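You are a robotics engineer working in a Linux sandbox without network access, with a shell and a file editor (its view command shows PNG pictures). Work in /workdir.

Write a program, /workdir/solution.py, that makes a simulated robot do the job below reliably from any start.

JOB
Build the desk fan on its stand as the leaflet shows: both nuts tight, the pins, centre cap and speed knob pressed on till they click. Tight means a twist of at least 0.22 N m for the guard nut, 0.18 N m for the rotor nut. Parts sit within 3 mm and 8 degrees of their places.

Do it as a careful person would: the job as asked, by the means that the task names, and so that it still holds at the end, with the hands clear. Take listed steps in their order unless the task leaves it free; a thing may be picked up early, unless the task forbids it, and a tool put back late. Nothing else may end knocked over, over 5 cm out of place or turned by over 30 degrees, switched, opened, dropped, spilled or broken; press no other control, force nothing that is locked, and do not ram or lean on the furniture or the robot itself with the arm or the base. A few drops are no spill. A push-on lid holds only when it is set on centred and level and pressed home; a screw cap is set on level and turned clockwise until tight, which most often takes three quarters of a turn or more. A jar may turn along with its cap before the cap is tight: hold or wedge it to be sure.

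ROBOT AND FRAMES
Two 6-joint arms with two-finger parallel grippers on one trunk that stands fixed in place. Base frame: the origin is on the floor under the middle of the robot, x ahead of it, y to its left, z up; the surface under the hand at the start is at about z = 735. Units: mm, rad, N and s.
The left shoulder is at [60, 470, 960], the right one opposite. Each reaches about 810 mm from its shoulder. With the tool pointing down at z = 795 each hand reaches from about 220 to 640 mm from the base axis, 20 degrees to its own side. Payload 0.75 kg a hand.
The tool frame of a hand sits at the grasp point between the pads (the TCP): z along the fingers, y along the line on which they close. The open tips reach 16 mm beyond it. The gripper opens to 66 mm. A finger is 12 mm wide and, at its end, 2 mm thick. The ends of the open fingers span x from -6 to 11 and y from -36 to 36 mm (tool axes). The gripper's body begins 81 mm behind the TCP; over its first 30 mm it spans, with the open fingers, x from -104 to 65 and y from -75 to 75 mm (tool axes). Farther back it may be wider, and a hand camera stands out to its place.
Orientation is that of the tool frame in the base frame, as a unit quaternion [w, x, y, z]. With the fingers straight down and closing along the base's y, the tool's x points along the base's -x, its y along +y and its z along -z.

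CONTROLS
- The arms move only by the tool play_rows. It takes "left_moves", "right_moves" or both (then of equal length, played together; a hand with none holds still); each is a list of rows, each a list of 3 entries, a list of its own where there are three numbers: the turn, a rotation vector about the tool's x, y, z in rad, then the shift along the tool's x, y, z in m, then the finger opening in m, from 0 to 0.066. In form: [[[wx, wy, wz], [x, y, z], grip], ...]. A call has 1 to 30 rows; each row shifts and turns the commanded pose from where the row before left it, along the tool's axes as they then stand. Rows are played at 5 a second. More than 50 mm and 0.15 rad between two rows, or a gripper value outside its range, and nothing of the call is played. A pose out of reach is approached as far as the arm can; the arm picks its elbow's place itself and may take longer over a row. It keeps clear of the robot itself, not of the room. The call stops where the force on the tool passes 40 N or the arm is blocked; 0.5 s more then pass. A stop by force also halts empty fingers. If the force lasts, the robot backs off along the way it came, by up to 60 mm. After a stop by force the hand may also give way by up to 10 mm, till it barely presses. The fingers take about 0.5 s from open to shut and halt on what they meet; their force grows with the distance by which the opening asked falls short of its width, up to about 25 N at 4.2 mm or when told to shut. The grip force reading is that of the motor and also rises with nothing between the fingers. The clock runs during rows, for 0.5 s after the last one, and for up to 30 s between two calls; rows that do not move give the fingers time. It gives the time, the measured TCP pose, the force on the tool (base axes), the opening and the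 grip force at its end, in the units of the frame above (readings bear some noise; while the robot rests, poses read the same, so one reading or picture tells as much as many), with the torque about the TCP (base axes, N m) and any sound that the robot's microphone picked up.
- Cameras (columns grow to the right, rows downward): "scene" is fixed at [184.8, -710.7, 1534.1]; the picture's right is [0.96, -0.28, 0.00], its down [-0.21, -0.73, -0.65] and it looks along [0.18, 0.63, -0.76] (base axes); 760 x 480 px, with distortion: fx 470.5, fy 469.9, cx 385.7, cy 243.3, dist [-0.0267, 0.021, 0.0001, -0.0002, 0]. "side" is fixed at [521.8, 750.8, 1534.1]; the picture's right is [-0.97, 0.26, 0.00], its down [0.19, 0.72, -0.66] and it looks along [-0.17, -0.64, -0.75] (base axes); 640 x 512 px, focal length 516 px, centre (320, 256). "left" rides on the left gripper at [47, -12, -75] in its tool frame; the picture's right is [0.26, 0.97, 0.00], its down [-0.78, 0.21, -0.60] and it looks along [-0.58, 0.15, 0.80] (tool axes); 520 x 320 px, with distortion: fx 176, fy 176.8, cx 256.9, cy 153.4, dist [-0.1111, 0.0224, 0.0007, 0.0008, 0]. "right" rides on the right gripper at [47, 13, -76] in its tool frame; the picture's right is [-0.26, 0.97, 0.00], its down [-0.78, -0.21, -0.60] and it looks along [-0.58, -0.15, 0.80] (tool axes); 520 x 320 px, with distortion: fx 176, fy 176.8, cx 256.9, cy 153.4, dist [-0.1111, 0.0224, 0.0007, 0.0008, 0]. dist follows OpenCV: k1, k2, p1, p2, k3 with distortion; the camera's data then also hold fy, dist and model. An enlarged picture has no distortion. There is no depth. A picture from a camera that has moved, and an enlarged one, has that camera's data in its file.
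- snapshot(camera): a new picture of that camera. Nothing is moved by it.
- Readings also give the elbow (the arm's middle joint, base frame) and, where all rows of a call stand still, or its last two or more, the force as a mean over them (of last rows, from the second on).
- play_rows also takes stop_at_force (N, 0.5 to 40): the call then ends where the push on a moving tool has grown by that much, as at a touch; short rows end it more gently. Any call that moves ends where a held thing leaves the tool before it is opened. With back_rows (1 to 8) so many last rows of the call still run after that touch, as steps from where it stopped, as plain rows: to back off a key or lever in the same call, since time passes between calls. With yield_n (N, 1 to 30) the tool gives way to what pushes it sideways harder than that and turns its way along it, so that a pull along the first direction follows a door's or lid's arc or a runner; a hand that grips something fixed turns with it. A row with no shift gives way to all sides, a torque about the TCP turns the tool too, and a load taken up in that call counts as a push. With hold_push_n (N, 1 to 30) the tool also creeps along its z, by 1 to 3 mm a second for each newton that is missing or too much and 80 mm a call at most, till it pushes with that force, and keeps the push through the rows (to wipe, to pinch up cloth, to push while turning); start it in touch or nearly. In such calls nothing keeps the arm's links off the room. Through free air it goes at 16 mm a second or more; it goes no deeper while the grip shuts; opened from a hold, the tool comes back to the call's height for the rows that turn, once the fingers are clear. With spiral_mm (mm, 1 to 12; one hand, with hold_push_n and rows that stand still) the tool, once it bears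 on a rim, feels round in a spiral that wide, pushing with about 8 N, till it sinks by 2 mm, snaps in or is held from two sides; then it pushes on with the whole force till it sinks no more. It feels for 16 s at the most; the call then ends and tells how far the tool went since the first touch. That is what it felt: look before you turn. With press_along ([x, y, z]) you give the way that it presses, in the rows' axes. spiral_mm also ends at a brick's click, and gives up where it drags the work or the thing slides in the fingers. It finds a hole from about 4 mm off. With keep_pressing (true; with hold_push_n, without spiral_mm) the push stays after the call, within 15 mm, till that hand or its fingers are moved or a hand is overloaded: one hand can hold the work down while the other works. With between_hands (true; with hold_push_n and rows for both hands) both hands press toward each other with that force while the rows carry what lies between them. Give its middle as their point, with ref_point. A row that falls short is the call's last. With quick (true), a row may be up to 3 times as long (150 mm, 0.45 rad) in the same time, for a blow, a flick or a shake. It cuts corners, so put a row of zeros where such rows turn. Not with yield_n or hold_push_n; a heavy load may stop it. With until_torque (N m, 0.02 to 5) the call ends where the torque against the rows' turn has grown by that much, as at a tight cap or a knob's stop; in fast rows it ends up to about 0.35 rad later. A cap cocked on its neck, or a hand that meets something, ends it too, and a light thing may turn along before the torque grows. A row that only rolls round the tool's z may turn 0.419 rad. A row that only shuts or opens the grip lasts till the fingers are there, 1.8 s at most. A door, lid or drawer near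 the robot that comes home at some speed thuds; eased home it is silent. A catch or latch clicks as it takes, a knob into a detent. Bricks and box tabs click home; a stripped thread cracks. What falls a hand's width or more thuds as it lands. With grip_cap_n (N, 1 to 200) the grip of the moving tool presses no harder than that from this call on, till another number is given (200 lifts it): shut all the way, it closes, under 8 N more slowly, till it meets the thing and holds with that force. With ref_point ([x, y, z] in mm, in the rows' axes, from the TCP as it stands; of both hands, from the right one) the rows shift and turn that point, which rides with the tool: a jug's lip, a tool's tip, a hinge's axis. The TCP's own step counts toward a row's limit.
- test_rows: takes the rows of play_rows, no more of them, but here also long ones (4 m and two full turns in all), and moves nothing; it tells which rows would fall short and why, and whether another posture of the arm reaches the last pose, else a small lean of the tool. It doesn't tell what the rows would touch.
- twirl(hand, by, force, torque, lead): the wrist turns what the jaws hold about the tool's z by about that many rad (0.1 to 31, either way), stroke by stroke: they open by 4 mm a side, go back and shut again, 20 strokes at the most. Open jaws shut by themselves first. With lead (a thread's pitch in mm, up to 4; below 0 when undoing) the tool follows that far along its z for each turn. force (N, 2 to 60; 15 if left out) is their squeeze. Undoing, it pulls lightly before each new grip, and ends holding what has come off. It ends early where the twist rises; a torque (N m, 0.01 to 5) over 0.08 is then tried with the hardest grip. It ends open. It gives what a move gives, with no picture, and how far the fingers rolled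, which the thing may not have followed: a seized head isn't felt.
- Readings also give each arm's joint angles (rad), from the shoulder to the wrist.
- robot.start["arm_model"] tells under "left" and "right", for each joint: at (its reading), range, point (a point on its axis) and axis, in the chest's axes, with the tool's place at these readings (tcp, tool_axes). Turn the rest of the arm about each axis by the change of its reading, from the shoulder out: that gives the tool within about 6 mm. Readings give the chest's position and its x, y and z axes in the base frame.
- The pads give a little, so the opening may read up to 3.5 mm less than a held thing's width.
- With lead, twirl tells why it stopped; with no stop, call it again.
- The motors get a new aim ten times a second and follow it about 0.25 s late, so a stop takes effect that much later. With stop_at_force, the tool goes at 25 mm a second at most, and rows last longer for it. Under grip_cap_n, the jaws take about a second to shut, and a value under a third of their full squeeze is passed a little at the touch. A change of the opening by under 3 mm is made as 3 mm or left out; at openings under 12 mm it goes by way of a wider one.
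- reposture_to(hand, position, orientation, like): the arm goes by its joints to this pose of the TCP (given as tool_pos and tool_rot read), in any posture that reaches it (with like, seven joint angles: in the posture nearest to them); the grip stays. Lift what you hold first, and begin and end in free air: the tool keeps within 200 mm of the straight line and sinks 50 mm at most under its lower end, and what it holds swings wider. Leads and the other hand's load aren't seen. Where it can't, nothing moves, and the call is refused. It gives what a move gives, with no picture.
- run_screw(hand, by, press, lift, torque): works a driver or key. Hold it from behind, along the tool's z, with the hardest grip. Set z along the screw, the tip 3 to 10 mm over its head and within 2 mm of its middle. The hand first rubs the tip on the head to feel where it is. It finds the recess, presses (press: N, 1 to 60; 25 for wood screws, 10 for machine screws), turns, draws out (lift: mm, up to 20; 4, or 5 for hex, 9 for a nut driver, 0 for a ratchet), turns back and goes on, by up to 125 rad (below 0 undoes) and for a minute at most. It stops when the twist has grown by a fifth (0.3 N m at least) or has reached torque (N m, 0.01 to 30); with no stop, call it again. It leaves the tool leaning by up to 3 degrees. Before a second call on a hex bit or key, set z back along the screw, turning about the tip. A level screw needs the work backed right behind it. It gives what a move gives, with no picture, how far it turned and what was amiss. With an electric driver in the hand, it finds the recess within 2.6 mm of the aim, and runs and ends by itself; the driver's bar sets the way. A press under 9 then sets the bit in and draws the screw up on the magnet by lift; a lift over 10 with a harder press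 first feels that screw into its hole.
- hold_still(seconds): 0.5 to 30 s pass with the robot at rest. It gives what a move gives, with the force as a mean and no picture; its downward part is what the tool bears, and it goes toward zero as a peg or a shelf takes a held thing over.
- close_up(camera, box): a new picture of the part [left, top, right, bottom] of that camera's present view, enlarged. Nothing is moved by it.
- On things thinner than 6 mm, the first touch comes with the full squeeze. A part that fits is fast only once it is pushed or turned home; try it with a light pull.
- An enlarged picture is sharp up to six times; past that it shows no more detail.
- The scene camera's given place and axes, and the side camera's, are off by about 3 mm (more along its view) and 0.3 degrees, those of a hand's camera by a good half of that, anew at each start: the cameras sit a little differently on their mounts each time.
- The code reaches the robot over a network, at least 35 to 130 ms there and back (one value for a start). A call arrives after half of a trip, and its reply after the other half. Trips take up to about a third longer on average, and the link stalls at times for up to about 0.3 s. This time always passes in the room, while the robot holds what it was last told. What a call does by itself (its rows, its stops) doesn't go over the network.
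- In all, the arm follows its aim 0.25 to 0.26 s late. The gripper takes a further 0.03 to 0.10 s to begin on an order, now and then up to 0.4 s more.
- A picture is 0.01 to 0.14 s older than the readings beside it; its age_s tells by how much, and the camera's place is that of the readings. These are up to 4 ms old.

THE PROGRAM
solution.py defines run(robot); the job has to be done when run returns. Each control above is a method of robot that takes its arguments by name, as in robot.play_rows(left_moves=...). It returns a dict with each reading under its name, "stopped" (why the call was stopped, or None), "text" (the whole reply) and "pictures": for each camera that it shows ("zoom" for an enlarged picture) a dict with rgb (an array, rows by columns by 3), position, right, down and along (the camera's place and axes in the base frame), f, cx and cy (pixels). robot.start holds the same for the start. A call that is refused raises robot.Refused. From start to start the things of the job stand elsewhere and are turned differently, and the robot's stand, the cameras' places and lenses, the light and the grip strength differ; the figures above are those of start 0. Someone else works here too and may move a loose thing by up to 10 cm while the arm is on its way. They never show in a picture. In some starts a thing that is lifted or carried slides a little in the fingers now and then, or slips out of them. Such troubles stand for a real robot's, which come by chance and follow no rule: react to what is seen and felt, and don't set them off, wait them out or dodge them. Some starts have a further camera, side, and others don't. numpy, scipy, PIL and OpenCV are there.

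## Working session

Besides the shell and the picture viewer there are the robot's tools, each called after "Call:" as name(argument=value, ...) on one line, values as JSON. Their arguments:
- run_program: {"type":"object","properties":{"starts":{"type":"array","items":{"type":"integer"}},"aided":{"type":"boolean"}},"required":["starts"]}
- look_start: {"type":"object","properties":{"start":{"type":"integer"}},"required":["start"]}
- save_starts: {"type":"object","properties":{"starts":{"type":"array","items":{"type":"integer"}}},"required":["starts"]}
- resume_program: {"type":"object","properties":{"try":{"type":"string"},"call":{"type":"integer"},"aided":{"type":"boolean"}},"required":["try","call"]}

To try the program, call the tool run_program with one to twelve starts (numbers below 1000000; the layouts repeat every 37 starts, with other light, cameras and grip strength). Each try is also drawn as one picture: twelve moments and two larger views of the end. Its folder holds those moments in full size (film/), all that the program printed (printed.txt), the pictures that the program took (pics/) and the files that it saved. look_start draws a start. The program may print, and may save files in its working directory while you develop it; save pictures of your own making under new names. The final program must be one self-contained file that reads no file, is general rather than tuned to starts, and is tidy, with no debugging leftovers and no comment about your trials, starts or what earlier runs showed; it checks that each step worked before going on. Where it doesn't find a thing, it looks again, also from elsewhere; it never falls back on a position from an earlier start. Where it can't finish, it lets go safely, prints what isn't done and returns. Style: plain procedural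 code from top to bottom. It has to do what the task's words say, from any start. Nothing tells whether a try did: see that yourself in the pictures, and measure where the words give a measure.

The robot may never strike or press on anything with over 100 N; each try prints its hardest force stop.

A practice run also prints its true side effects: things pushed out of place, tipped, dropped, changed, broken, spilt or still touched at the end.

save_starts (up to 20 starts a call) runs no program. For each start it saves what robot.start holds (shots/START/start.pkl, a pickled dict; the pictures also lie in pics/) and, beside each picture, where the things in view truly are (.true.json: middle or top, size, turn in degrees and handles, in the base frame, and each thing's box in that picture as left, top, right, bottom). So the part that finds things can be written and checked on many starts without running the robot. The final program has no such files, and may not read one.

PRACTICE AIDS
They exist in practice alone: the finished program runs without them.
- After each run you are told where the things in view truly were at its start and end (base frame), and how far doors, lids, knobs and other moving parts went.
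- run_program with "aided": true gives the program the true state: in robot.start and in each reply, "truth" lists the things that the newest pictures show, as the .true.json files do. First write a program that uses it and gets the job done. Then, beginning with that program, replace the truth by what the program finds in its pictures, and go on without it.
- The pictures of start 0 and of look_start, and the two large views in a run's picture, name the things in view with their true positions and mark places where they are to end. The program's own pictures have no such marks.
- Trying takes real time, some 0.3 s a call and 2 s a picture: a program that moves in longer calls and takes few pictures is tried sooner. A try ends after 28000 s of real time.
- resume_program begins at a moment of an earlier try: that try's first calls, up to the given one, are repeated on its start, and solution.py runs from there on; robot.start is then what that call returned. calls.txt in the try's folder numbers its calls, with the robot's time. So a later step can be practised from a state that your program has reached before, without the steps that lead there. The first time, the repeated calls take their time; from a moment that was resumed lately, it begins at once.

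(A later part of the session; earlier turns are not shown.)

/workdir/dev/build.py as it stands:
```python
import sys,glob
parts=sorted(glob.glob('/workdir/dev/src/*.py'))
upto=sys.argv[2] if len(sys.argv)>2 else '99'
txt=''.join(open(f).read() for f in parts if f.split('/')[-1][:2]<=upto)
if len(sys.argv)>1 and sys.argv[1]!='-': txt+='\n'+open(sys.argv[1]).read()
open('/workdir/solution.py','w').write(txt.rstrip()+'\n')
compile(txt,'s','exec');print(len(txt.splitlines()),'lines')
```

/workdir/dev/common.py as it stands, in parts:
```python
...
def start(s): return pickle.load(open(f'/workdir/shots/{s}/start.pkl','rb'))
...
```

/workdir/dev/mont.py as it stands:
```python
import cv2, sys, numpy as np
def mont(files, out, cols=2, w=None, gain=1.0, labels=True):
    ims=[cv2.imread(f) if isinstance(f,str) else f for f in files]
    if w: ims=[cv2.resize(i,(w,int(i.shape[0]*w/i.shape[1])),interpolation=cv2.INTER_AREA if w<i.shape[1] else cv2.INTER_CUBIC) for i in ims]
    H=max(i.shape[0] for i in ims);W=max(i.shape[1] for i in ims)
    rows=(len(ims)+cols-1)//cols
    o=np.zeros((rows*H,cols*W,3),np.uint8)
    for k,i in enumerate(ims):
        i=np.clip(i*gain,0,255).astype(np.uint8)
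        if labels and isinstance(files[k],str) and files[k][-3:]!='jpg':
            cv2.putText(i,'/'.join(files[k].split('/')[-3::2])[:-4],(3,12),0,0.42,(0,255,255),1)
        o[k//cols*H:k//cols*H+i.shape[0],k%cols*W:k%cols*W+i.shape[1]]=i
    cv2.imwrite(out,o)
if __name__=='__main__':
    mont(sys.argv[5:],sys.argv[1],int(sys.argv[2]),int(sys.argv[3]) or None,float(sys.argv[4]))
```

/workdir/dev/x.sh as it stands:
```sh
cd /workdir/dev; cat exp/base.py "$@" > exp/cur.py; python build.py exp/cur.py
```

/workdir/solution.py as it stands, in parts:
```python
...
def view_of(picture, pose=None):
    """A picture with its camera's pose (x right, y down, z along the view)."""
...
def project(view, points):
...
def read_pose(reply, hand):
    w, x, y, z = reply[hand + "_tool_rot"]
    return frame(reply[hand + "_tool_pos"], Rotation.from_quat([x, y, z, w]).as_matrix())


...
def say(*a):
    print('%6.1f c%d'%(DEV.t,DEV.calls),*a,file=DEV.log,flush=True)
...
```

```bash
cd /workdir; grep -v ' see ' runs/034_start19/log.txt | sed 's/ q7.*//' | cut -c1-230
```

```text
1098.9 c1249 ===== pin 1
1098.9 c1249 PLAN pin 1 right cost 4.02 True [450.  44. 885.] tilt [18. 72.]
1116.7 c1250    sent right 7 q [0.837, 0.62, 1.623, -0.013, 0.537, 0.057] aim-q [0.0, 7.0, 13.0, -13.0, -2.0, 7.0] F [2.3 0.1 2.9] Tq [-0.12, 0.17, -0.07] p [416.4 -89.1 792.3] w 24.8
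1118.5 c1252    sent right 5 q [0.848, 0.665, 1.645, -0.022, 0.457, 0.077] aim-q [1.0, 3.0, 9.0, -13.0, -0.0, 14.0] F [0.7 1.2 3.6] Tq [-0.12, 0.17, -0.04] p [411.9 -87.3 767.6] w 24.8
1119.9 c1254    sent right 3 q [0.849, 0.693, 1.65, -0.042, 0.438, 0.1] aim-q [0.0, 4.0, 4.0, 4.0, -15.0, -5.0] F [-3.  -4.1  7.7] Tq [-0.14, 0.31, -0.01] p [410.  -90.9 753.3] w 24.8
1120.8 c1255    sent right 1 q [0.849, 0.695, 1.649, -0.036, 0.429, 0.092] aim-q [-0.0, 1.0, 9.0, -8.0, -9.0, 10.0] F [-2.4 -2.6  4.6] Tq [-0.18, 0.09, 0.09] p [410.6 -89.3 753.3] w 25.2
1121.6 c1256    sent right 1 q [0.849, 0.694, 1.651, -0.032, 0.424, 0.097] aim-q [-2.0, 1.0, 8.0, -0.0, -7.0, -5.0] F [-4.4 -5.   6.4] Tq [-0.17, 0.16, -0.03] p [410.9 -89.1 753.3] w 24.8
1122.4 c1257    sent right 1 q [0.846, 0.696, 1.65, -0.039, 0.412, 0.088] aim-q [-1.0, -0.0, 10.0, 1.0, 1.0, 5.0] F [-1.5 -1.9  2.8] Tq [-0.07, 0.17, -0.05] p [413.7 -88.5 753.5] w 24.8
1123.2 c1258    sent right 1 q [0.847, 0.696, 1.651, -0.045, 0.409, 0.101] aim-q [0.0, 2.0, 9.0, 12.0, 8.0, -8.0] F [-0.2 -0.2  2.8] Tq [0.06, -0.13, 0.04] p [413.8 -88.5 753.3] w 24.8
1124.0 c1259    sent right 1 q [0.848, 0.697, 1.636, -0.033, 0.449, 0.098] aim-q [2.0, 2.0, 7.0, -9.0, -24.0, 5.0] F [-4.8 -6.1  2.8] Tq [0.06, -0.22, 0.08] p [411.7 -88.5 754.8] w 24.8
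1125.7 c1260    sent right 4 q [0.849, 0.697, 1.634, -0.039, 0.452, 0.106] aim-q [1.0, 2.0, -1.0, 9.0, -2.0, -10.0] F [-4.2 -6.2  2.5] Tq [0.14, -0.13, 0.01] p [411.9 -88.3 755. ] w 11.5
1125.7 c1260 grip pin 1 11.5 [ 0.37 -0.52 -0.83]
1127.3 c1261    sent right 5 q [0.848, 0.639, 1.632, -0.03, 0.511, 0.101] aim-q [3.0, -29.0, 3.0, -3.0, 2.0, 0.0] F [ 3.4  2.9 -6.5] Tq [0.06, -0.16, 0.07] p [411.9 -88.  781.4] w 11.5
1133.4 c1263    sent right 7 q [0.631, 0.899, 0.989, 1.335, 1.181, 1.398] aim-q [-3.0, 11.0, -16.0, 7.0, 10.0, 13.0] F [-12.6  -7.    0.5] Tq [-0.12, -0.13, -0.08] p [454.5  30.4 944.3] w 11.5
1137.9 c1274    sent right 4 q [0.63, 0.937, 1.008, 1.373, 1.163, 1.326] aim-q [4.0, -1.0, 21.0, 1.0, -12.0, -10.0] F [1.5 0.2 2.9] Tq [-0.06, 0.0, 0.21] p [455.7  30.5 921.1] w 11.5
1142.5 c1285    sent right 4 q [0.636, 0.958, 1.014, 1.372, 1.152, 1.304] aim-q [-1.0, 1.0, 6.0, -2.0, 1.0, -2.0] F [3.1 1.4 1.7] Tq [0.04, 0.12, 0.13] p [453.2  31.8 904.8] w 11.5
1144.3 c1289    sent right 1 q [0.635, 0.957, 1.018, 1.373, 1.159, 1.297] aim-q [-4.0, 6.0, 6.0, -3.0, -2.0, -0.0] F [-1.2  0.2  1.6] Tq [0.04, 0.02, -0.2] p [451.6  30.9 904.8] w 11.5
1145.1 c1290    sent right 1 q [0.632, 0.956, 1.02, 1.38, 1.153, 1.285] aim-q [-1.0, 6.0, 7.0, -2.0, -3.0, 7.0] F [2.4 2.1 1.4] Tq [-0.06, -0.01, 0.21] p [454.5  29.9 905.1] w 11.5
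1145.9 c1291    sent right 1 q [0.63, 0.956, 1.024, 1.38, 1.153, 1.297] aim-q [2.0, 5.0, 6.0, 3.0, -6.0, -9.0] F [-11.2  -6.6   1.5] Tq [0.04, -0.04, -0.2] p [454.7  29.  904.1] w 11.5
1146.7 c1292    sent right 1 q [0.631, 0.956, 1.023, 1.377, 1.153, 1.293] aim-q [3.0, 5.0, 10.0, 9.0, -5.0, -7.0] F [-0.9 -2.3  1.1] Tq [-0.06, 0.05, 0.18] p [454.7  29.1 904. ] w 11.5
1147.6 c1293    sent right 1 q [0.631, 0.958, 1.019, 1.389, 1.155, 1.282] aim-q [3.0, 4.0, 13.0, -4.0, -4.0, 3.0] F [0.7 0.7 1. ] Tq [-0.1, -0.06, 0.04] p [455.1  30.2 906.3] w 11.5
1147.6 c1294   photo 27 scene stop
1147.6 c1295   photo 28 side stop
1148.7 c1296    sent right 1 q [0.63, 0.957, 1.022, 1.382, 1.158, 1.287] aim-q [4.0, 4.0, -7.0, -5.0, -1.0, 3.0] F [-8.5 -5.6  2.5] Tq [0.04, 0.02, -0.18] p [454.1  29.2 904.9] w 11.5
1148.7 c1296 lined up False pin 1 rel [-69.95 -72.75 160.99] [ 0.1 -0.3 30.5]
1150.4 c1297    sent right 5 q [0.632, 0.97, 0.995, 1.373, 1.163, 1.287] aim-q [1.0, 12.0, 6.0, -2.0, -0.0, 0.0] F [-5.7 -4.5  2.5] Tq [0.01, -0.03, -0.05] p [455.2  31.4 904.5] w 11.5
1150.4 c1297 pushed pin 1 rel [-67.54 -73.35 160.56] [-0.7 -0.4 31.1]
1151.6 c1298    sent right 3 q [0.636, 0.979, 0.993, 1.34, 1.157, 1.288] aim-q [-4.0, 6.0, 16.0, -6.0, -3.0, -1.0] F [2.2 1.1 2.9] Tq [-0.01, 0.06, 0.1] p [453.   30.8 893.9] w 11.5
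1151.6 c1298 bear 4 [2.2 1.1 2.9] [ -2.23  -0.99 -11.  ]
1151.6 c1301 load pin 1 rel [-68.58 -72.45 149.73] [-2.2  2.7 32.1] [0.52 4.49 3.42]
1154.3 c1302    sent right 7 q [0.629, 0.993, 1.008, 1.412, 1.166, 1.247] aim-q [-1.0, 8.0, 20.0, 3.0, -1.0, 2.0] F [-1.2 -1.9  3.9] Tq [-0.16, -0.11, -0.14] p [455.   30.6 893.2] w 11.5
1154.3 c1302 down pin 1 rel [-67.85 -74.18 149.59] [-0.8 -0.4 31.1]
1155.9 c1303    sent right 5 q [0.631, 0.989, 1.007, 1.395, 1.16, 1.235] aim-q [-2.0, 26.0, 19.0, -48.0, -5.0, 10.0] F [-0.4  1.6 12.7] Tq [0.43, 0.24, 0.04] p [454.8  30.7 892.6] w 11.5
1155.9 c1303 bear 7 [-0.4  1.6 12.7] [-0.06  0.05 -0.8 ]
1158.1 c1304    sent right 8 q [0.632, 0.989, 1.002, 1.388, 1.16, 1.237] aim-q [-1.0, -11.0, 8.0, 7.0, -2.0, -2.0] F [-8.5 -7.  -1. ] Tq [0.01, 0.03, -0.11] p [454.9  31.1 893.1] w 11.5
1160.4 c1305    sent right 3 q [0.632, 0.989, 1.001, 1.387, 1.162, 1.238] aim-q [-1.0, -11.0, 8.0, 9.0, -4.0, -3.0] F [-3.1 -1.5  1.8] Tq [-0.13, -0.1, -0.12] p [454.5  31.  893.3] w 21.6
1161.7 c1306    sent right 3 q [0.632, 0.936, 0.998, 1.374, 1.166, 1.285] aim-q [-1.0, -22.0, -2.0, -9.0, 5.0, 7.0] F [ 0.1  1.1 -5.8] Tq [0.07, 0.0, -0.21] p [455.8  31.9 924.7] w 21.6
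1161.7 c1315 DONE pin 1 rel [-70.02 -72.51 149.82] [-0.3 -1.8 31.8] [0.8  4.56 1.89] [True, False, True]
1161.7 c1315 PLAN press right cost 0.61 27.999999999999993
1170.0 c1316    sent right 6 q [0.916, 0.784, 0.842, 0.071, 0.998, -0.132] aim-q [2.0, 3.0, 20.0, 1.0, -11.0, 0.0] F [3.3 1.8 4.6] Tq [-0.19, 0.12, -0.01] p [451.4  44.1 936.3] w 0.0
1172.3 c1320    sent right 4 q [0.917, 0.78, 0.918, 0.067, 0.925, -0.13] aim-q [3.0, -17.0, -2.0, 0.0, 2.0, 0.0] F [11.  14.4  1.1] Tq [-0.21, 0.06, 0.01] p [450.1  41.4 915.3] w 0.0
1173.1 c1321    sent right 1 q [0.921, 0.781, 0.912, 0.059, 0.929, -0.123] aim-q [-1.0, -31.0, 15.0, 9.0, -13.0, -7.0] F [10.4 13.7 -1.1] Tq [-0.05, 0.16, 0.0] p [449.3  42.7 916.2] w 0.0
1173.9 c1322    sent right 1 q [0.923, 0.777, 0.914, 0.058, 0.93, -0.12] aim-q [0.0, 9.0, -9.0, -2.0, 1.0, -0.0] F [ 3.4  4.6 -3.3] Tq [0.19, -0.05, 0.0] p [448.2  42.8 917.7] w 0.0
1174.7 c1323    sent right 1 q [0.92, 0.776, 0.919, 0.062, 0.909, -0.126] aim-q [-1.0, -26.0, 6.0, -4.0, 10.0, 6.0] F [11.5 16.6  0.1] Tq [-0.19, 0.02, 0.0] p [451.1  44.2 919. ] w 0.0
1175.5 c1324    sent right 1 q [0.919, 0.774, 0.918, 0.065, 0.933, -0.129] aim-q [-1.0, -27.0, 10.0, 0.0, -13.0, 1.0] F [ 0.5  1.9 -4.5] Tq [0.06, -0.14, 0.04] p [448.5  41.1 917.9] w 0.0
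1176.3 c1325    sent right 1 q [0.918, 0.772, 0.921, 0.07, 0.913, -0.133] aim-q [-1.0, -25.0, 9.0, -2.0, 2.0, 3.0] F [ 4.6  7.3 -1.6] Tq [-0.17, 0.0, 0.0] p [450.3  43.7 920.1] w 0.0
1177.2 c1326    sent right 1 q [0.918, 0.773, 0.927, 0.069, 0.906, -0.128] aim-q [-2.0, -27.0, 8.0, 4.0, 1.0, -6.0] F [12.4 14.3  0.6] Tq [-0.13, 0.1, 0.05] p [450.4  43.5 918. ] w 0.0
1178.4 c1327    sent right 3 q [0.918, 0.783, 0.913, 0.066, 0.921, -0.13] aim-q [-3.0, 7.0, 3.0, 7.0, -2.0, -4.0] F [0.8 0.5 2.7] Tq [-0.2, 0.08, 0.02] p [450.7  43.2 915.9] w 0.0
1178.4 c1327 down [0.73 0.73 1.68]
1180.0 c1328    sent right 5 q [0.918, 0.784, 0.911, 0.061, 0.93, -0.133] aim-q [4.0, 22.0, 22.0, -1.0, 1.0, 5.0] F [-5.  -7.8  9.7] Tq [0.15, 0.0, 0.02] p [450.5  41.7 914.7] w 0.0
1180.0 c1328 bear 7 [-5.  -7.8  9.7] [ 0.46 -0.97  0.42]
1181.2 c1329    sent right 3 q [0.919, 0.788, 0.903, 0.06, 0.94, -0.13] aim-q [11.0, 30.0, 31.0, 9.0, 1.0, 0.0] F [ 5.5  4.3 16.2] Tq [-0.09, 0.14, 0.0] p [449.6  41.9 914.3] w 0.0
1181.2 c1329 bear 11 [ 5.5  4.3 16.2] [-0.52 -0.85  0.06]
1182.6 c1330   < play_rows None ['heard: snap']
1182.6 c1330    sent right 4 q [0.92, 0.798, 0.89, 0.056, 0.964, -0.134] aim-q [2.0, 34.0, 42.0, -5.0, -10.0, 4.0] F [-5.5 -8.3 15.5] Tq [0.16, 0.02, -0.05] p [448.7  40.4 910.9] w 0.0
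1182.6 c1330 bear 15 [-5.5 -8.3 15.5] [-1.52 -2.7  -3.32]
1185.0 c1331    sent right 9 q [0.921, 0.796, 0.891, 0.047, 0.97, -0.128] aim-q [-1.0, -9.0, 2.0, 9.0, -9.0, -6.0] F [-4.1 -6.  -2.7] Tq [0.08, -0.07, 0.0] p [448.5  39.  911.3] w 0.0
1186.2 c1332    sent right 3 q [0.92, 0.786, 0.809, 0.044, 1.067, -0.131] aim-q [1.0, -29.0, 1.0, -3.0, -7.0, 11.0] F [ 0.7  1.2 -5.3] Tq [0.21, -0.04, -0.04] p [448.7  38.1 941. ] w 0.0
1186.2 c1341 DONE pin 1 rel [-70.14 -71.68 146.64] [ 0.9  1.9 31.5] [0.68 1.37 2.  ] [True, True, False]
1186.2 c1341 CHECKPOINT pin 1 real 1420
1190.3 c1342    sent left 2 q [1.592, -0.414, 2.197, -0.082, 1.36, -0.027] aim-q [0.0, -11.0, 3.0, 0.0, -2.0, 0.0] F [-0.6 -2.7  2.5] Tq [0.23, 0.02, 0.02] p [ 61.6 240.7 996.3] w 35.6
1191.7 c1343    sent left 3 q [1.589, -0.414, 2.198, -0.08, 1.359, -0.03] aim-q [2.0, -11.0, 2.0, -3.0, -2.0, 3.0] F [-0.6 -0.6  2.2] Tq [0.03, -0.12, -0.02] p [ 61.6 240.8 996.1] w 47.9
1193.0 c1344    sent right 3 q [0.919, 0.78, 0.811, 0.041, 1.06, -0.124] aim-q [-0.0, -9.0, -2.0, 4.0, 4.0, -9.0] F [ 7.8 10.   1.6] Tq [-0.07, 0.11, 0.0] p [450.2  38.5 945.5] w 0.0
1194.4 c1345    sent right 3 q [0.919, 0.782, 0.807, 0.038, 1.07, -0.125] aim-q [-0.0, -11.0, 2.0, 7.0, -5.0, -8.0] F [ 2.2  2.6 -0.8] Tq [-0.11, 0.09, 0.01] p [450.   37.3 944.9] w 11.9
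1195.8 c1346    sent right 4 q [0.918, 0.741, 0.696, 0.033, 1.17, -0.119] aim-q [1.0, -25.0, 8.0, 5.0, -6.0, -3.0] F [12.5 17.   3.5] Tq [-0.18, 0.04, -0.01] p [ 450.7   36.4 1005.3] w 11.9
1199.0 c1347    sent right 2 q [1.603, -0.416, 2.197, -0.035, 1.306, 0.078] aim-q [-10.0, -8.0, 3.0, 16.0, 13.0, -25.0] F [0.2 6.1 1.8] Tq [-0.03, 0.02, -0.02] p [  60.8 -240.2  994.7] w 11.9
1199.0 c1347 end; real 1426
```

```bash
cd /workdir; ls runs/033_start19/pics | grep -E '^1(2[89]|3[0-3])[0-9]_.*png' | tr '\n' ' '; python dev/mont.py view/a.png 2 800 1.0 runs/033_start19/v728.jpg runs/033_start19/v729.jpg runs/033_start19/v730.jpg runs/033_start19/v731.jpg
```

```text
1280_zoom.png 1281_zoom.png 1289_zoom.png 1290_zoom.png 1291_zoom.png 1297_zoom.png 1298_zoom.png 1299_zoom.png 1300_zoom.png 1301_zoom.png 1302_zoom.png 1303_zoom.png 1304_zoom.png 1305_zoom.png 1306_zoom.png 1307_zoom.png 1308_zoom.png 1310_zoom.png 1312_zoom.png 1317_zoom.png 1319_zoom.png 1320_zoom.png 1321_zoom.png 1322_zoom.png 1323_zoom.png 1324_zoom.png 1325_zoom.png 1326_zoom.png 1327_zoom.png 1328_zoom.png 1330_zoom.png 1331_zoom.png 1332_zoom.png 1333_zoom.png 1334_zoom.png 1335_zoom.png 1336_zoom.png 1337_zoom.png 1338_zoom.png 1339_zoom.png 
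```

View /workdir/view/a.png

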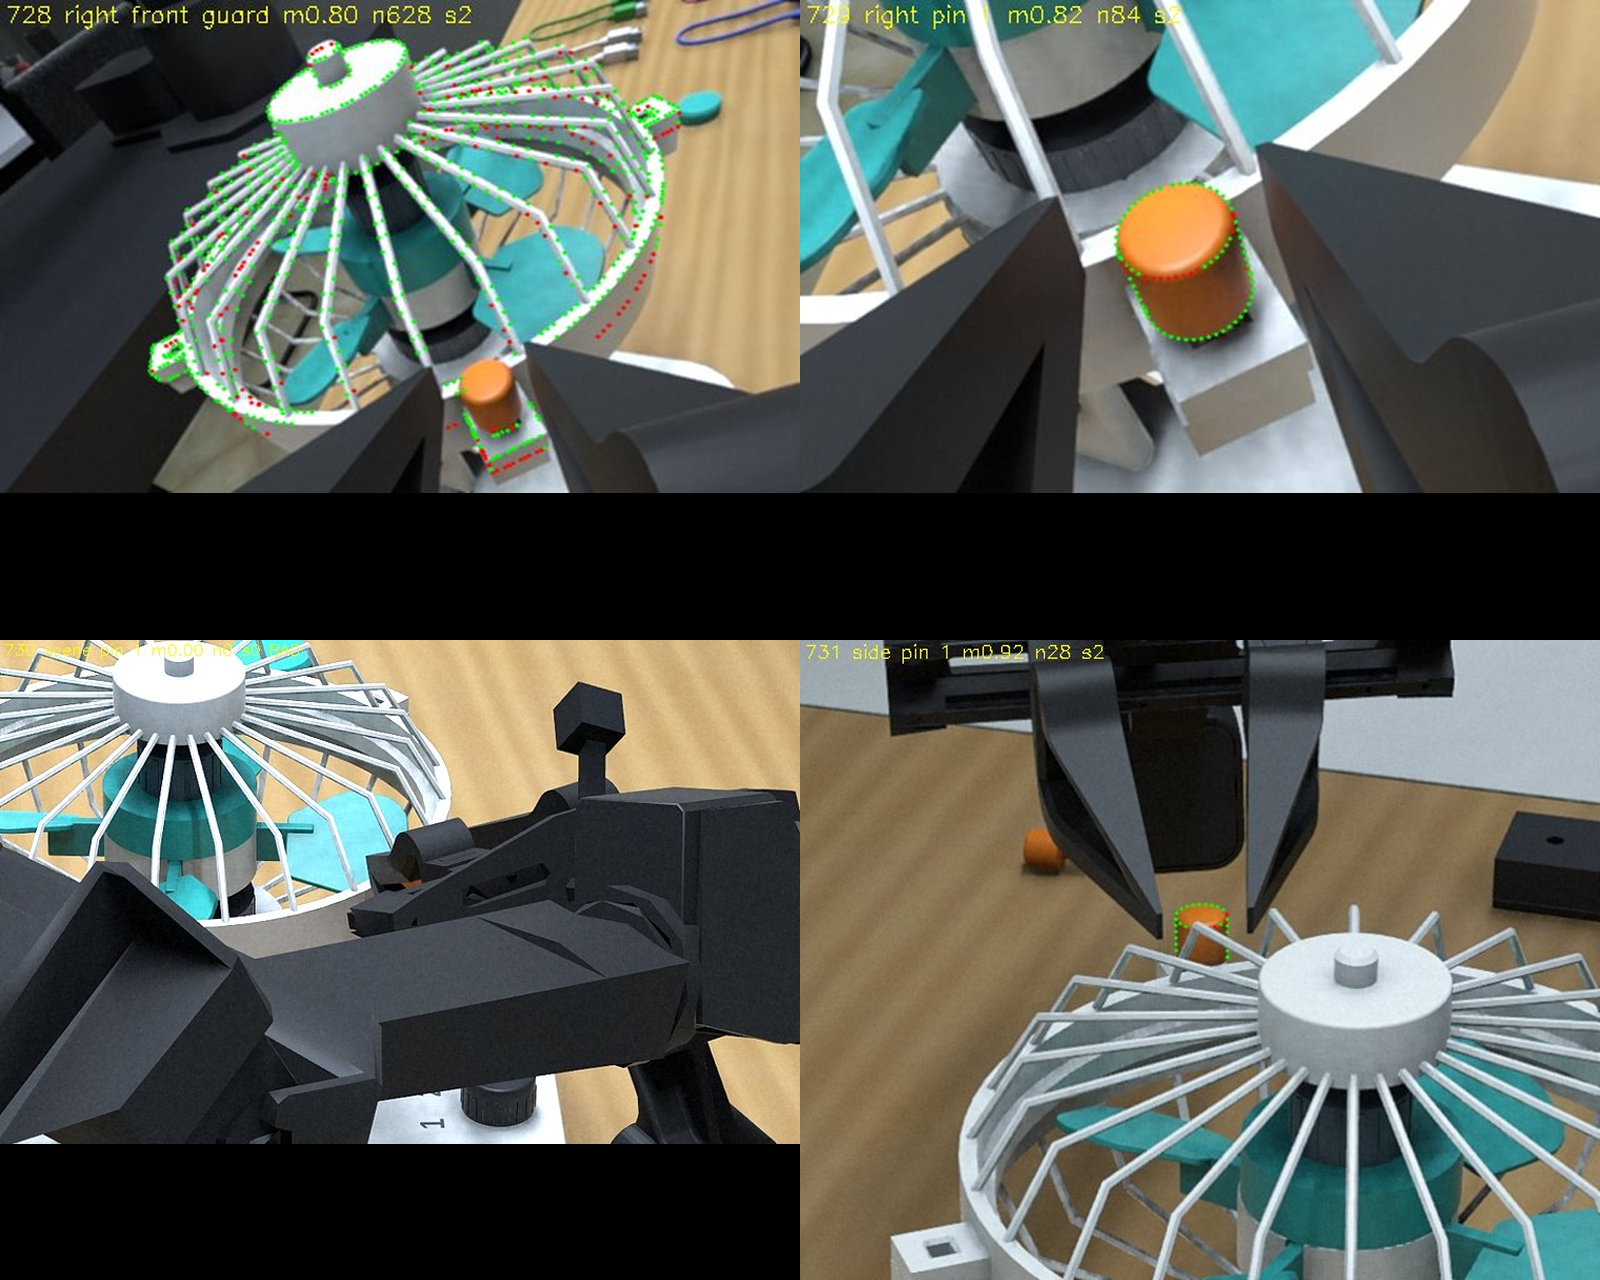

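```bash
cd /workdir; cat > dev/exp/r3.py <<'E'
def show(tag,r,hand='right'):
    say(tag,r.get('stopped'),'p',r[hand+'_tool_pos'],'F',r[hand+'_force'],'Tq',r[hand+'_torque'],'w',r[hand+'_grip_width'],'q',r[hand+'_joint angles'])
def pics(robot,tag):
    for c in ('scene','side','right'):
        p=robot.snapshot(camera=c)['pictures'][c]
        if c=='right': cv2.imwrite(f'{tag}_{c}.png',p['rgb'][:,:,::-1]);continue
        v=view_of(p);uv=project(v,np.array([[440,40,850.]]))[0];w,h=v['size']/5
        cv2.imwrite(f'{tag}_{c}.png',robot.close_up(camera=c,box=[int(uv[0]-w),int(uv[1]-h),int(uv[0]+w),int(uv[1]+h)])['pictures']['zoom']['rgb'][:,:,::-1])
def main(robot):
    r=robot.hold_still(seconds=1);show('still',r);pics(robot,'a0')
    for k in range(8):
        up=read_pose(r,'right')[2,:3]*0.008
        r=robot.play_rows(right_moves=[[[0,0,0],up.tolist(),0.0215],[[0,0,0],[0,0,0],0.0215],[[0,0,0],[0,0,0],0.0215]]);show('up',r)
        if k%2: pics(robot,'a%d'%k)
E
dev/x.sh exp/r3.py; python -m py_compile solution.py
```

```text
2317 lines
```

Call:
resume_program(try="033_start19", call=1295, aided=true)

```text
start 19: the program ran to its end; ended at 1166 s after 34 calls; force stops 0; side effects: none; picture: runs/035_start19/film.png
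truly, at the start (base frame, mm): fan stand middle [594.0, 84.0, 818.0], turned 91.0 degrees; rear guard middle [602.0, 326.0, 757.0], turned -99.0 degrees; brass spacer middle [419.0, 34.0, 740.0], turned 114.0 degrees; rotor hub middle [439.0, 113.0, 744.0], turned 39.0 degrees; fan blade middle [297.0, -126.0, 748.0], turned -49.0 degrees; fan blade middle [327.0, -21.0, 748.0], turned 93.0 degrees; fan blade middle [287.0, 156.0, 748.0], turned -75.0 degrees; fan blade middle [403.0, -181.0, 748.0], turned 148.0 degrees; hub cover middle [302.0, 322.0, 742.0], turned 79.0 degrees; front guard middle [565.0, -123.0, 768.0], turned -102.0 degrees; guard nut middle [419.0, 344.0, 741.0], turned -118.0 degrees; rotor nut middle [416.0, 549.0, 745.0], turned -173.0 degrees; guard pin middle [420.0, -79.0, 742.0], turned -134.0 degrees; guard pin middle [298.0, -240.0, 742.0], turned -56.0 degrees; guard pin middle [584.0, -261.0, 742.0], turned 0.0 degrees; guard pin middle [349.0, -342.0, 742.0], turned 137.0 degrees
truly, at the end (base frame, mm): fan stand middle [428.0, 125.0, 818.0], turned 79.0 degrees; rear guard middle [394.0, 132.0, 852.0], turned -100.0 degrees; rotor hub middle [394.0, 132.0, 865.0], turned 75.0 degrees; fan blade middle [377.0, 89.0, 873.0], turned -105.0 degrees; fan blade middle [351.0, 148.0, 873.0], turned 166.0 degrees; fan blade middle [437.0, 115.0, 873.0], turned -15.0 degrees; fan blade middle [410.0, 175.0, 873.0], turned 76.0 degrees; hub cover middle [394.0, 131.0, 881.0], turned 62.0 degrees; front guard middle [394.0, 132.0, 904.0], turned -9.0 degrees; guard nut middle [394.0, 132.0, 839.0], turned -142.0 degrees; rotor nut middle [394.0, 132.0, 899.0], turned 112.0 degrees; guard pin middle [452.0, 51.0, 884.0], turned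 -66.0 degrees; guard pin middle [298.0, -240.0, 742.0], turned -56.0 degrees; guard pin middle [584.0, -261.0, 742.0], turned 0.0 degrees; guard pin middle [349.0, -342.0, 742.0], turned 137.0 degrees; centre cap middle [503.0, 489.0, 741.0], turned -165.0 degrees
```

```bash
cd /workdir; cat runs/035_start19/log.txt | cut -c1-250; python dev/mont.py view/a.png 3 560 1.3 runs/035_start19/a0_*.png runs/035_start19/a3_*.png runs/035_start19/a7_*.png
```

```text
1153.0 c1 still None p [452.5, 42.6, 894.0] F [4.2, 1.5, -5.6] Tq [0.09, -0.02, -0.18] w 21.2 q [0.641, 1.002, 0.0, 0.916, 1.281, 1.18, 1.393]
1154.8 c7 up None p [451.8, 42.4, 901.3] F [2.0, 1.7, -5.0] Tq [0.08, -0.03, -0.19] w 21.2 q [0.641, 0.99, 0.0, 0.913, 1.274, 1.185, 1.41]
1156.0 c8 up None p [451.7, 42.3, 910.1] F [5.2, 4.6, -5.6] Tq [0.04, -0.03, -0.16] w 21.2 q [0.641, 0.976, 0.0, 0.913, 1.271, 1.19, 1.422]
1157.8 c14 up None p [451.5, 42.2, 917.5] F [3.5, 3.1, -5.1] Tq [0.09, -0.04, -0.21] w 21.2 q [0.641, 0.962, 0.0, 0.911, 1.264, 1.194, 1.44]
1159.0 c15 up None p [451.7, 42.2, 924.2] F [1.0, 1.8, -4.9] Tq [0.07, -0.03, -0.15] w 21.2 q [0.641, 0.953, 0.0, 0.904, 1.257, 1.199, 1.457]
1160.8 c21 up None p [451.8, 42.6, 932.4] F [1.6, 1.9, -6.8] Tq [0.08, -0.07, -0.18] w 21.2 q [0.641, 0.942, 0.0, 0.897, 1.25, 1.204, 1.477]
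1162.0 c22 up None p [451.6, 42.1, 941.8] F [4.6, 2.7, -5.3] Tq [0.11, -0.02, -0.21] w 21.2 q [0.641, 0.927, 0.0, 0.897, 1.246, 1.208, 1.489]
1163.8 c28 up None p [451.5, 42.2, 947.9] F [2.3, 2.5, -5.6] Tq [0.09, 0.01, -0.14] w 21.2 q [0.641, 0.922, 0.0, 0.887, 1.239, 1.215, 1.508]
1165.0 c29 up None p [450.4, 41.7, 956.1] F [1.9, 2.4, -5.0] Tq [0.11, -0.03, -0.2] w 21.2 q [0.641, 0.909, 0.0, 0.883, 1.234, 1.222, 1.524]
1165.0 c34 end; real 111
```

View /workdir/view/a.png

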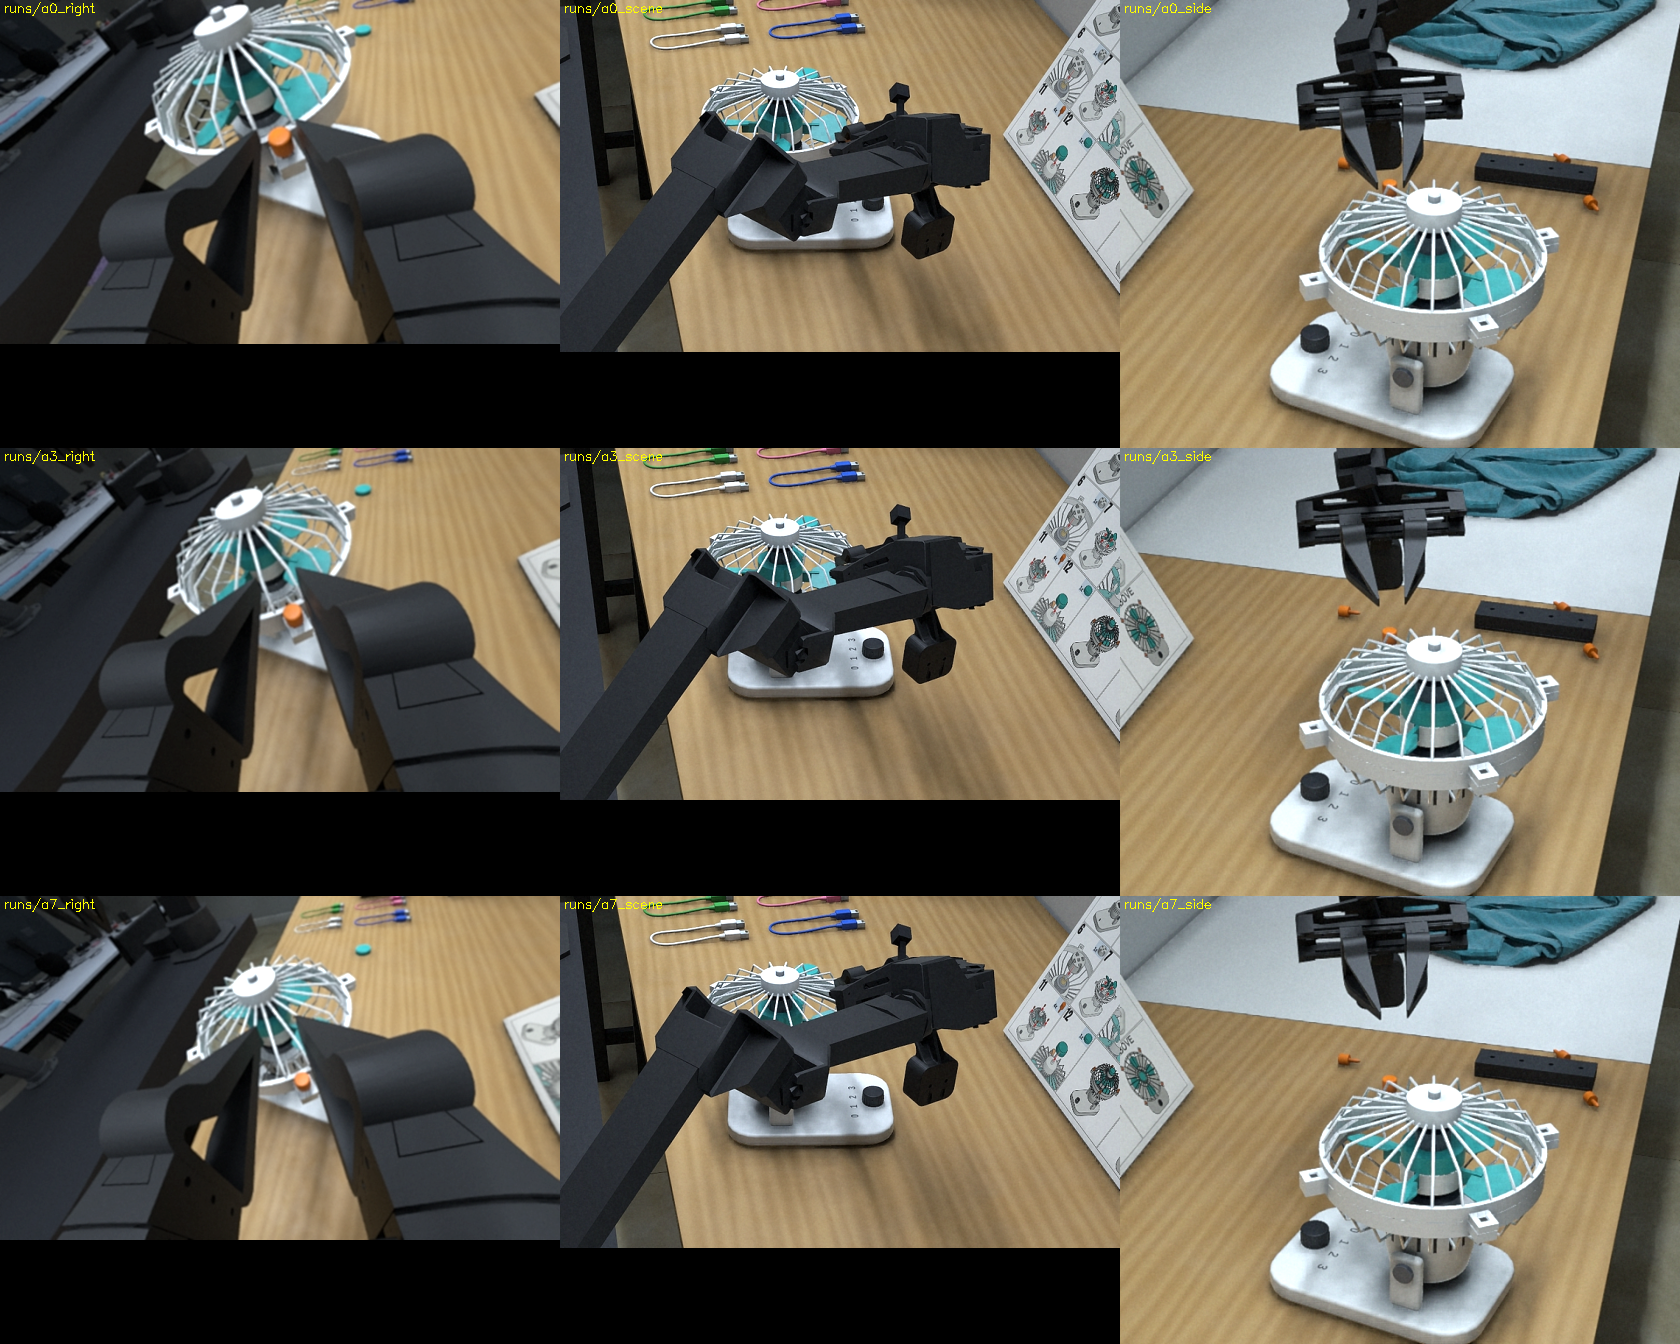

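```bash
cd /workdir; cat > dev/exp/r3.py <<'E'
def main(robot):
    print(robot.start['text'])
E
dev/x.sh exp/r3.py; sed -n '1255,1296p' runs/033_start19/calls.txt | grep play_rows
```

```text
2305 lines
1255 1119.4 s play_rows
1256 1121.0 s play_rows
1257 1122.7 s play_rows
1259 1128.8 s play_rows
1270 1133.0 s play_rows
1281 1137.2 s play_rows
1285 1138.8 s play_rows
1286 1139.6 s play_rows
1287 1141.2 s play_rows
1291 1143.7 s play_rows
1292 1145.9 s play_rows
1293 1147.9 s play_rows
1294 1150.2 s play_rows
1295 1151.4 s play_rows
```

Call:
resume_program(try="033_start19", call=1286)

```text
start 19: the program ran to its end; ended at 1140 s after 0 calls; force stops 0; side effects: df pin0 is still touched; picture: runs/036_start19/film.png
truly, at the start (base frame, mm): fan stand middle [594.0, 84.0, 818.0], turned 91.0 degrees; rear guard middle [602.0, 326.0, 757.0], turned -99.0 degrees; brass spacer middle [419.0, 34.0, 740.0], turned 114.0 degrees; rotor hub middle [439.0, 113.0, 744.0], turned 39.0 degrees; fan blade middle [297.0, -126.0, 748.0], turned -49.0 degrees; fan blade middle [327.0, -21.0, 748.0], turned 93.0 degrees; fan blade middle [287.0, 156.0, 748.0], turned -75.0 degrees; fan blade middle [403.0, -181.0, 748.0], turned 148.0 degrees; hub cover middle [302.0, 322.0, 742.0], turned 79.0 degrees; front guard middle [565.0, -123.0, 768.0], turned -102.0 degrees; guard nut middle [419.0, 344.0, 741.0], turned -118.0 degrees; rotor nut middle [416.0, 549.0, 745.0], turned -173.0 degrees; guard pin middle [420.0, -79.0, 742.0], turned -134.0 degrees; guard pin middle [298.0, -240.0, 742.0], turned -56.0 degrees; guard pin middle [584.0, -261.0, 742.0], turned 0.0 degrees; guard pin middle [349.0, -342.0, 742.0], turned 137.0 degrees
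truly, at the end (base frame, mm): fan stand middle [427.0, 124.0, 818.0], turned 78.0 degrees; rear guard middle [393.0, 131.0, 852.0], turned -101.0 degrees; rotor hub middle [393.0, 131.0, 865.0], turned 74.0 degrees; fan blade middle [375.0, 88.0, 873.0], turned -106.0 degrees; fan blade middle [350.0, 147.0, 873.0], turned 165.0 degrees; fan blade middle [435.0, 113.0, 873.0], turned -17.0 degrees; fan blade middle [410.0, 174.0, 873.0], turned 74.0 degrees; hub cover middle [392.0, 130.0, 881.0], turned 61.0 degrees; front guard middle [393.0, 131.0, 904.0], turned -11.0 degrees; guard nut middle [393.0, 131.0, 839.0], turned -144.0 degrees; rotor nut middle [393.0, 131.0, 899.0], turned 110.0 degrees; guard pin middle [450.0, 47.0, 897.0], turned -70.0 degrees; guard pin middle [298.0, -240.0, 742.0], turned -56.0 degrees; guard pin middle [584.0, -261.0, 742.0], turned 0.0 degrees; guard pin middle [349.0, -342.0, 742.0], turned 137.0 degrees; centre cap middle [503.0, 489.0, 741.0], turned -165.0 degrees
time: 1139.6
left_tool_pos: [71.5, 242.3, 996.2]
left_tool_rot: [0.027, 0.729, 0.683, 0.028]
left_force: [0.0, -0.6, -0.6]
left_torque: [0.04, 0.0, 0.01]
left_grip_width: 35.6
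left_gripper_force: 0.1
left_joint angles: [1.59, -0.414, 0.0, 2.197, -0.082, 1.36, -0.03]
left_elbow: [61.1, 535.9, 1259.0]
right_tool_pos: [450.4, 40.7, 902.1]
right_tool_rot: [-0.47, 0.489, 0.658, 0.327]
right_force: [-7.3, -4.6, 2.1]
right_torque: [0.04, -0.03, -0.2]
right_grip_width: 11.2
right_gripper_force: 26.9
right_joint angles: [0.637, 0.965, 0.0, 0.981, 1.335, 1.164, 1.33]
right_elbow: [286.0, -302.9, 1081.7]
right joints allow a turn about the tool's z of: [1.571, -4.363]
chest position: [0.1, 0.1, 959.9]
chest axes: [[1.0, 0.0, 0.0], [0.0, 1.0, 0.0], [0.0, 0.0, 1.0]]
```

Call:
resume_program(try="033_start19", call=1287)

```text
start 19: the program ran to its end; ended at 1141 s after 0 calls; force stops 0; side effects: df pin0 is still touched; picture: runs/037_start19/film.png
truly, at the start (base frame, mm): fan stand middle [594.0, 84.0, 818.0], turned 91.0 degrees; rear guard middle [602.0, 326.0, 757.0], turned -99.0 degrees; brass spacer middle [419.0, 34.0, 740.0], turned 114.0 degrees; rotor hub middle [439.0, 113.0, 744.0], turned 39.0 degrees; fan blade middle [297.0, -126.0, 748.0], turned -49.0 degrees; fan blade middle [327.0, -21.0, 748.0], turned 93.0 degrees; fan blade middle [287.0, 156.0, 748.0], turned -75.0 degrees; fan blade middle [403.0, -181.0, 748.0], turned 148.0 degrees; hub cover middle [302.0, 322.0, 742.0], turned 79.0 degrees; front guard middle [565.0, -123.0, 768.0], turned -102.0 degrees; guard nut middle [419.0, 344.0, 741.0], turned -118.0 degrees; rotor nut middle [416.0, 549.0, 745.0], turned -173.0 degrees; guard pin middle [420.0, -79.0, 742.0], turned -134.0 degrees; guard pin middle [298.0, -240.0, 742.0], turned -56.0 degrees; guard pin middle [584.0, -261.0, 742.0], turned 0.0 degrees; guard pin middle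 [349.0, -342.0, 742.0], turned 137.0 degrees
truly, at the end (base frame, mm): fan stand middle [427.0, 124.0, 818.0], turned 79.0 degrees; rear guard middle [393.0, 132.0, 852.0], turned -101.0 degrees; rotor hub middle [393.0, 131.0, 865.0], turned 74.0 degrees; fan blade middle [376.0, 88.0, 873.0], turned -105.0 degrees; fan blade middle [350.0, 147.0, 873.0], turned 165.0 degrees; fan blade middle [436.0, 114.0, 873.0], turned -16.0 degrees; fan blade middle [410.0, 174.0, 873.0], turned 75.0 degrees; hub cover middle [393.0, 130.0, 881.0], turned 61.0 degrees; front guard middle [393.0, 131.0, 904.0], turned -10.0 degrees; guard nut middle [393.0, 131.0, 839.0], turned -143.0 degrees; rotor nut middle [393.0, 131.0, 899.0], turned 111.0 degrees; guard pin middle [450.0, 49.0, 886.0], turned -67.0 degrees; guard pin middle [298.0, -240.0, 742.0], turned -56.0 degrees; guard pin middle [584.0, -261.0, 742.0], turned 0.0 degrees; guard pin middle [349.0, -342.0, 742.0], turned 137.0 degrees; centre cap middle [503.0, 489.0, 741.0], turned -165.0 degrees
time: 1141.2
left_tool_pos: [71.5, 242.3, 996.2]
left_tool_rot: [0.027, 0.729, 0.683, 0.028]
left_force: [0.0, -0.6, -0.6]
left_torque: [0.04, 0.0, 0.01]
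left_grip_width: 35.6
left_gripper_force: 0.1
left_joint angles: [1.59, -0.414, 0.0, 2.197, -0.082, 1.36, -0.03]
left_elbow: [61.1, 535.9, 1259.0]
right_tool_pos: [451.1, 41.7, 891.1]
right_tool_rot: [-0.477, 0.489, 0.657, 0.32]
right_force: [-12.7, -10.9, 10.3]
right_torque: [-0.09, 0.0, -0.07]
right_grip_width: 11.5
right_gripper_force: 26.9
right_joint angles: [0.635, 1.002, 0.0, 0.951, 1.339, 1.178, 1.335]
right_elbow: [289.0, -300.9, 1070.7]
right joints allow a turn about the tool's z of: [1.745, -4.363]
chest position: [-0.1, 0.0, 959.9]
chest axes: [[1.0, 0.0, 0.0002], [0.0, 1.0, 0.0001], [-0.0002, -0.0001, 1.0]]
```

Call:
resume_program(try="033_start19", call=1291)

```text
start 19: the program ran to its end; ended at 1144 s after 0 calls; force stops 0; side effects: df pin0 is still touched; picture: runs/038_start19/film.png
truly, at the start (base frame, mm): fan stand middle [594.0, 84.0, 818.0], turned 91.0 degrees; rear guard middle [602.0, 326.0, 757.0], turned -99.0 degrees; brass spacer middle [419.0, 34.0, 740.0], turned 114.0 degrees; rotor hub middle [439.0, 113.0, 744.0], turned 39.0 degrees; fan blade middle [297.0, -126.0, 748.0], turned -49.0 degrees; fan blade middle [327.0, -21.0, 748.0], turned 93.0 degrees; fan blade middle [287.0, 156.0, 748.0], turned -75.0 degrees; fan blade middle [403.0, -181.0, 748.0], turned 148.0 degrees; hub cover middle [302.0, 322.0, 742.0], turned 79.0 degrees; front guard middle [565.0, -123.0, 768.0], turned -102.0 degrees; guard nut middle [419.0, 344.0, 741.0], turned -118.0 degrees; rotor nut middle [416.0, 549.0, 745.0], turned -173.0 degrees; guard pin middle [420.0, -79.0, 742.0], turned -134.0 degrees; guard pin middle [298.0, -240.0, 742.0], turned -56.0 degrees; guard pin middle [584.0, -261.0, 742.0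], turned 0.0 degrees; guard pin middle [349.0, -342.0, 742.0], turned 137.0 degrees
truly, at the end (base frame, mm): fan stand middle [428.0, 125.0, 818.0], turned 79.0 degrees; rear guard middle [393.0, 132.0, 852.0], turned -100.0 degrees; rotor hub middle [393.0, 131.0, 865.0], turned 74.0 degrees; fan blade middle [377.0, 88.0, 873.0], turned -105.0 degrees; fan blade middle [350.0, 147.0, 873.0], turned 166.0 degrees; fan blade middle [436.0, 114.0, 873.0], turned -16.0 degrees; fan blade middle [410.0, 174.0, 873.0], turned 75.0 degrees; hub cover middle [393.0, 131.0, 881.0], turned 62.0 degrees; front guard middle [394.0, 131.0, 904.0], turned -10.0 degrees; guard nut middle [393.0, 131.0, 839.0], turned -143.0 degrees; rotor nut middle [393.0, 131.0, 899.0], turned 111.0 degrees; guard pin middle [451.0, 49.0, 885.0], turned -67.0 degrees; guard pin middle [298.0, -240.0, 742.0], turned -56.0 degrees; guard pin middle [584.0, -261.0, 742.0], turned 0.0 degrees; guard pin middle [349.0, -342.0, 742.0], turned 137.0 degrees; centre cap middle [503.0, 489.0, 741.0], turned -165.0 degrees
time: 1143.7
left_tool_pos: [71.5, 242.3, 996.2]
left_tool_rot: [0.027, 0.729, 0.683, 0.028]
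left_force: [0.0, -0.5, -0.6]
left_torque: [0.04, 0.0, 0.01]
left_grip_width: 35.6
left_gripper_force: 0.1
left_joint angles: [1.59, -0.414, 0.0, 2.197, -0.082, 1.36, -0.03]
left_elbow: [61.1, 535.9, 1259.0]
right_tool_pos: [451.7, 42.8, 891.0]
right_tool_rot: [-0.466, 0.491, 0.663, 0.32]
right_force: [-0.4, -3.0, 6.9]
right_torque: [0.12, 0.27, 0.21]
right_grip_width: 11.5
right_gripper_force: 26.9
right_joint angles: [0.639, 0.997, 0.0, 0.948, 1.316, 1.164, 1.34]
right_elbow: [288.0, -299.9, 1072.7]
right joints allow a turn about the tool's z of: [1.571, -4.363]
chest position: [-0.1, 0.0, 959.9]
chest axes: [[1.0, 0.0, 0.0002], [0.0, 1.0, 0.0001], [-0.0002, -0.0001, 1.0]]
```

Call:
resume_program(try="033_start19", call=1293)

```text
start 19: the program ran to its end; ended at 1148 s after 0 calls; force stops 0; side effects: df pin0 is still touched; picture: runs/039_start19/film.png
truly, at the start (base frame, mm): fan stand middle [594.0, 84.0, 818.0], turned 91.0 degrees; rear guard middle [602.0, 326.0, 757.0], turned -99.0 degrees; brass spacer middle [419.0, 34.0, 740.0], turned 114.0 degrees; rotor hub middle [439.0, 113.0, 744.0], turned 39.0 degrees; fan blade middle [297.0, -126.0, 748.0], turned -49.0 degrees; fan blade middle [327.0, -21.0, 748.0], turned 93.0 degrees; fan blade middle [287.0, 156.0, 748.0], turned -75.0 degrees; fan blade middle [403.0, -181.0, 748.0], turned 148.0 degrees; hub cover middle [302.0, 322.0, 742.0], turned 79.0 degrees; front guard middle [565.0, -123.0, 768.0], turned -102.0 degrees; guard nut middle [419.0, 344.0, 741.0], turned -118.0 degrees; rotor nut middle [416.0, 549.0, 745.0], turned -173.0 degrees; guard pin middle [420.0, -79.0, 742.0], turned -134.0 degrees; guard pin middle [298.0, -240.0, 742.0],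 turned -56.0 degrees; guard pin middle [584.0, -261.0, 742.0], turned 0.0 degrees; guard pin middle [349.0, -342.0, 742.0], turned 137.0 degrees
truly, at the end (base frame, mm): fan stand middle [428.0, 125.0, 818.0], turned 79.0 degrees; rear guard middle [394.0, 132.0, 852.0], turned -100.0 degrees; rotor hub middle [394.0, 132.0, 865.0], turned 75.0 degrees; fan blade middle [377.0, 89.0, 873.0], turned -105.0 degrees; fan blade middle [351.0, 148.0, 873.0], turned 166.0 degrees; fan blade middle [437.0, 115.0, 873.0], turned -15.0 degrees; fan blade middle [410.0, 175.0, 873.0], turned 75.0 degrees; hub cover middle [394.0, 131.0, 881.0], turned 62.0 degrees; front guard middle [394.0, 132.0, 904.0], turned -9.0 degrees; guard nut middle [394.0, 132.0, 839.0], turned -142.0 degrees; rotor nut middle [394.0, 132.0, 899.0], turned 112.0 degrees; guard pin middle [452.0, 51.0, 884.0], turned -66.0 degrees; guard pin middle [298.0, -240.0, 742.0], turned -56.0 degrees; guard pin middle [584.0, -261.0, 742.0], turned 0.0 degrees; guard pin middle [349.0, -342.0, 742.0], turned 137.0 degrees; centre cap middle [503.0, 489.0, 741.0], turned -165.0 degrees
time: 1147.9
left_tool_pos: [71.5, 242.3, 996.2]
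left_tool_rot: [0.027, 0.729, 0.683, 0.028]
left_force: [0.0, -0.5, -0.6]
left_torque: [0.04, 0.0, 0.01]
left_grip_width: 35.6
left_gripper_force: 0.1
left_joint angles: [1.59, -0.414, 0.0, 2.197, -0.082, 1.36, -0.03]
left_elbow: [61.1, 535.9, 1259.0]
right_tool_pos: [452.6, 44.0, 889.3]
right_tool_rot: [-0.466, 0.487, 0.667, 0.317]
right_force: [-6.5, -6.7, 7.0]
right_torque: [-0.07, 0.01, 0.02]
right_grip_width: 11.5
right_gripper_force: 26.9
right_joint angles: [0.641, 1.014, 0.0, 0.916, 1.302, 1.175, 1.354]
right_elbow: [290.0, -298.9, 1067.7]
right joints allow a turn about the tool's z of: [1.571, -4.363]
chest position: [-0.0, 0.0, 959.9]
chest axes: [[1.0, 0.0, 0.0001], [0.0, 1.0, 0.0001], [-0.0001, -0.0001, 1.0]]
```

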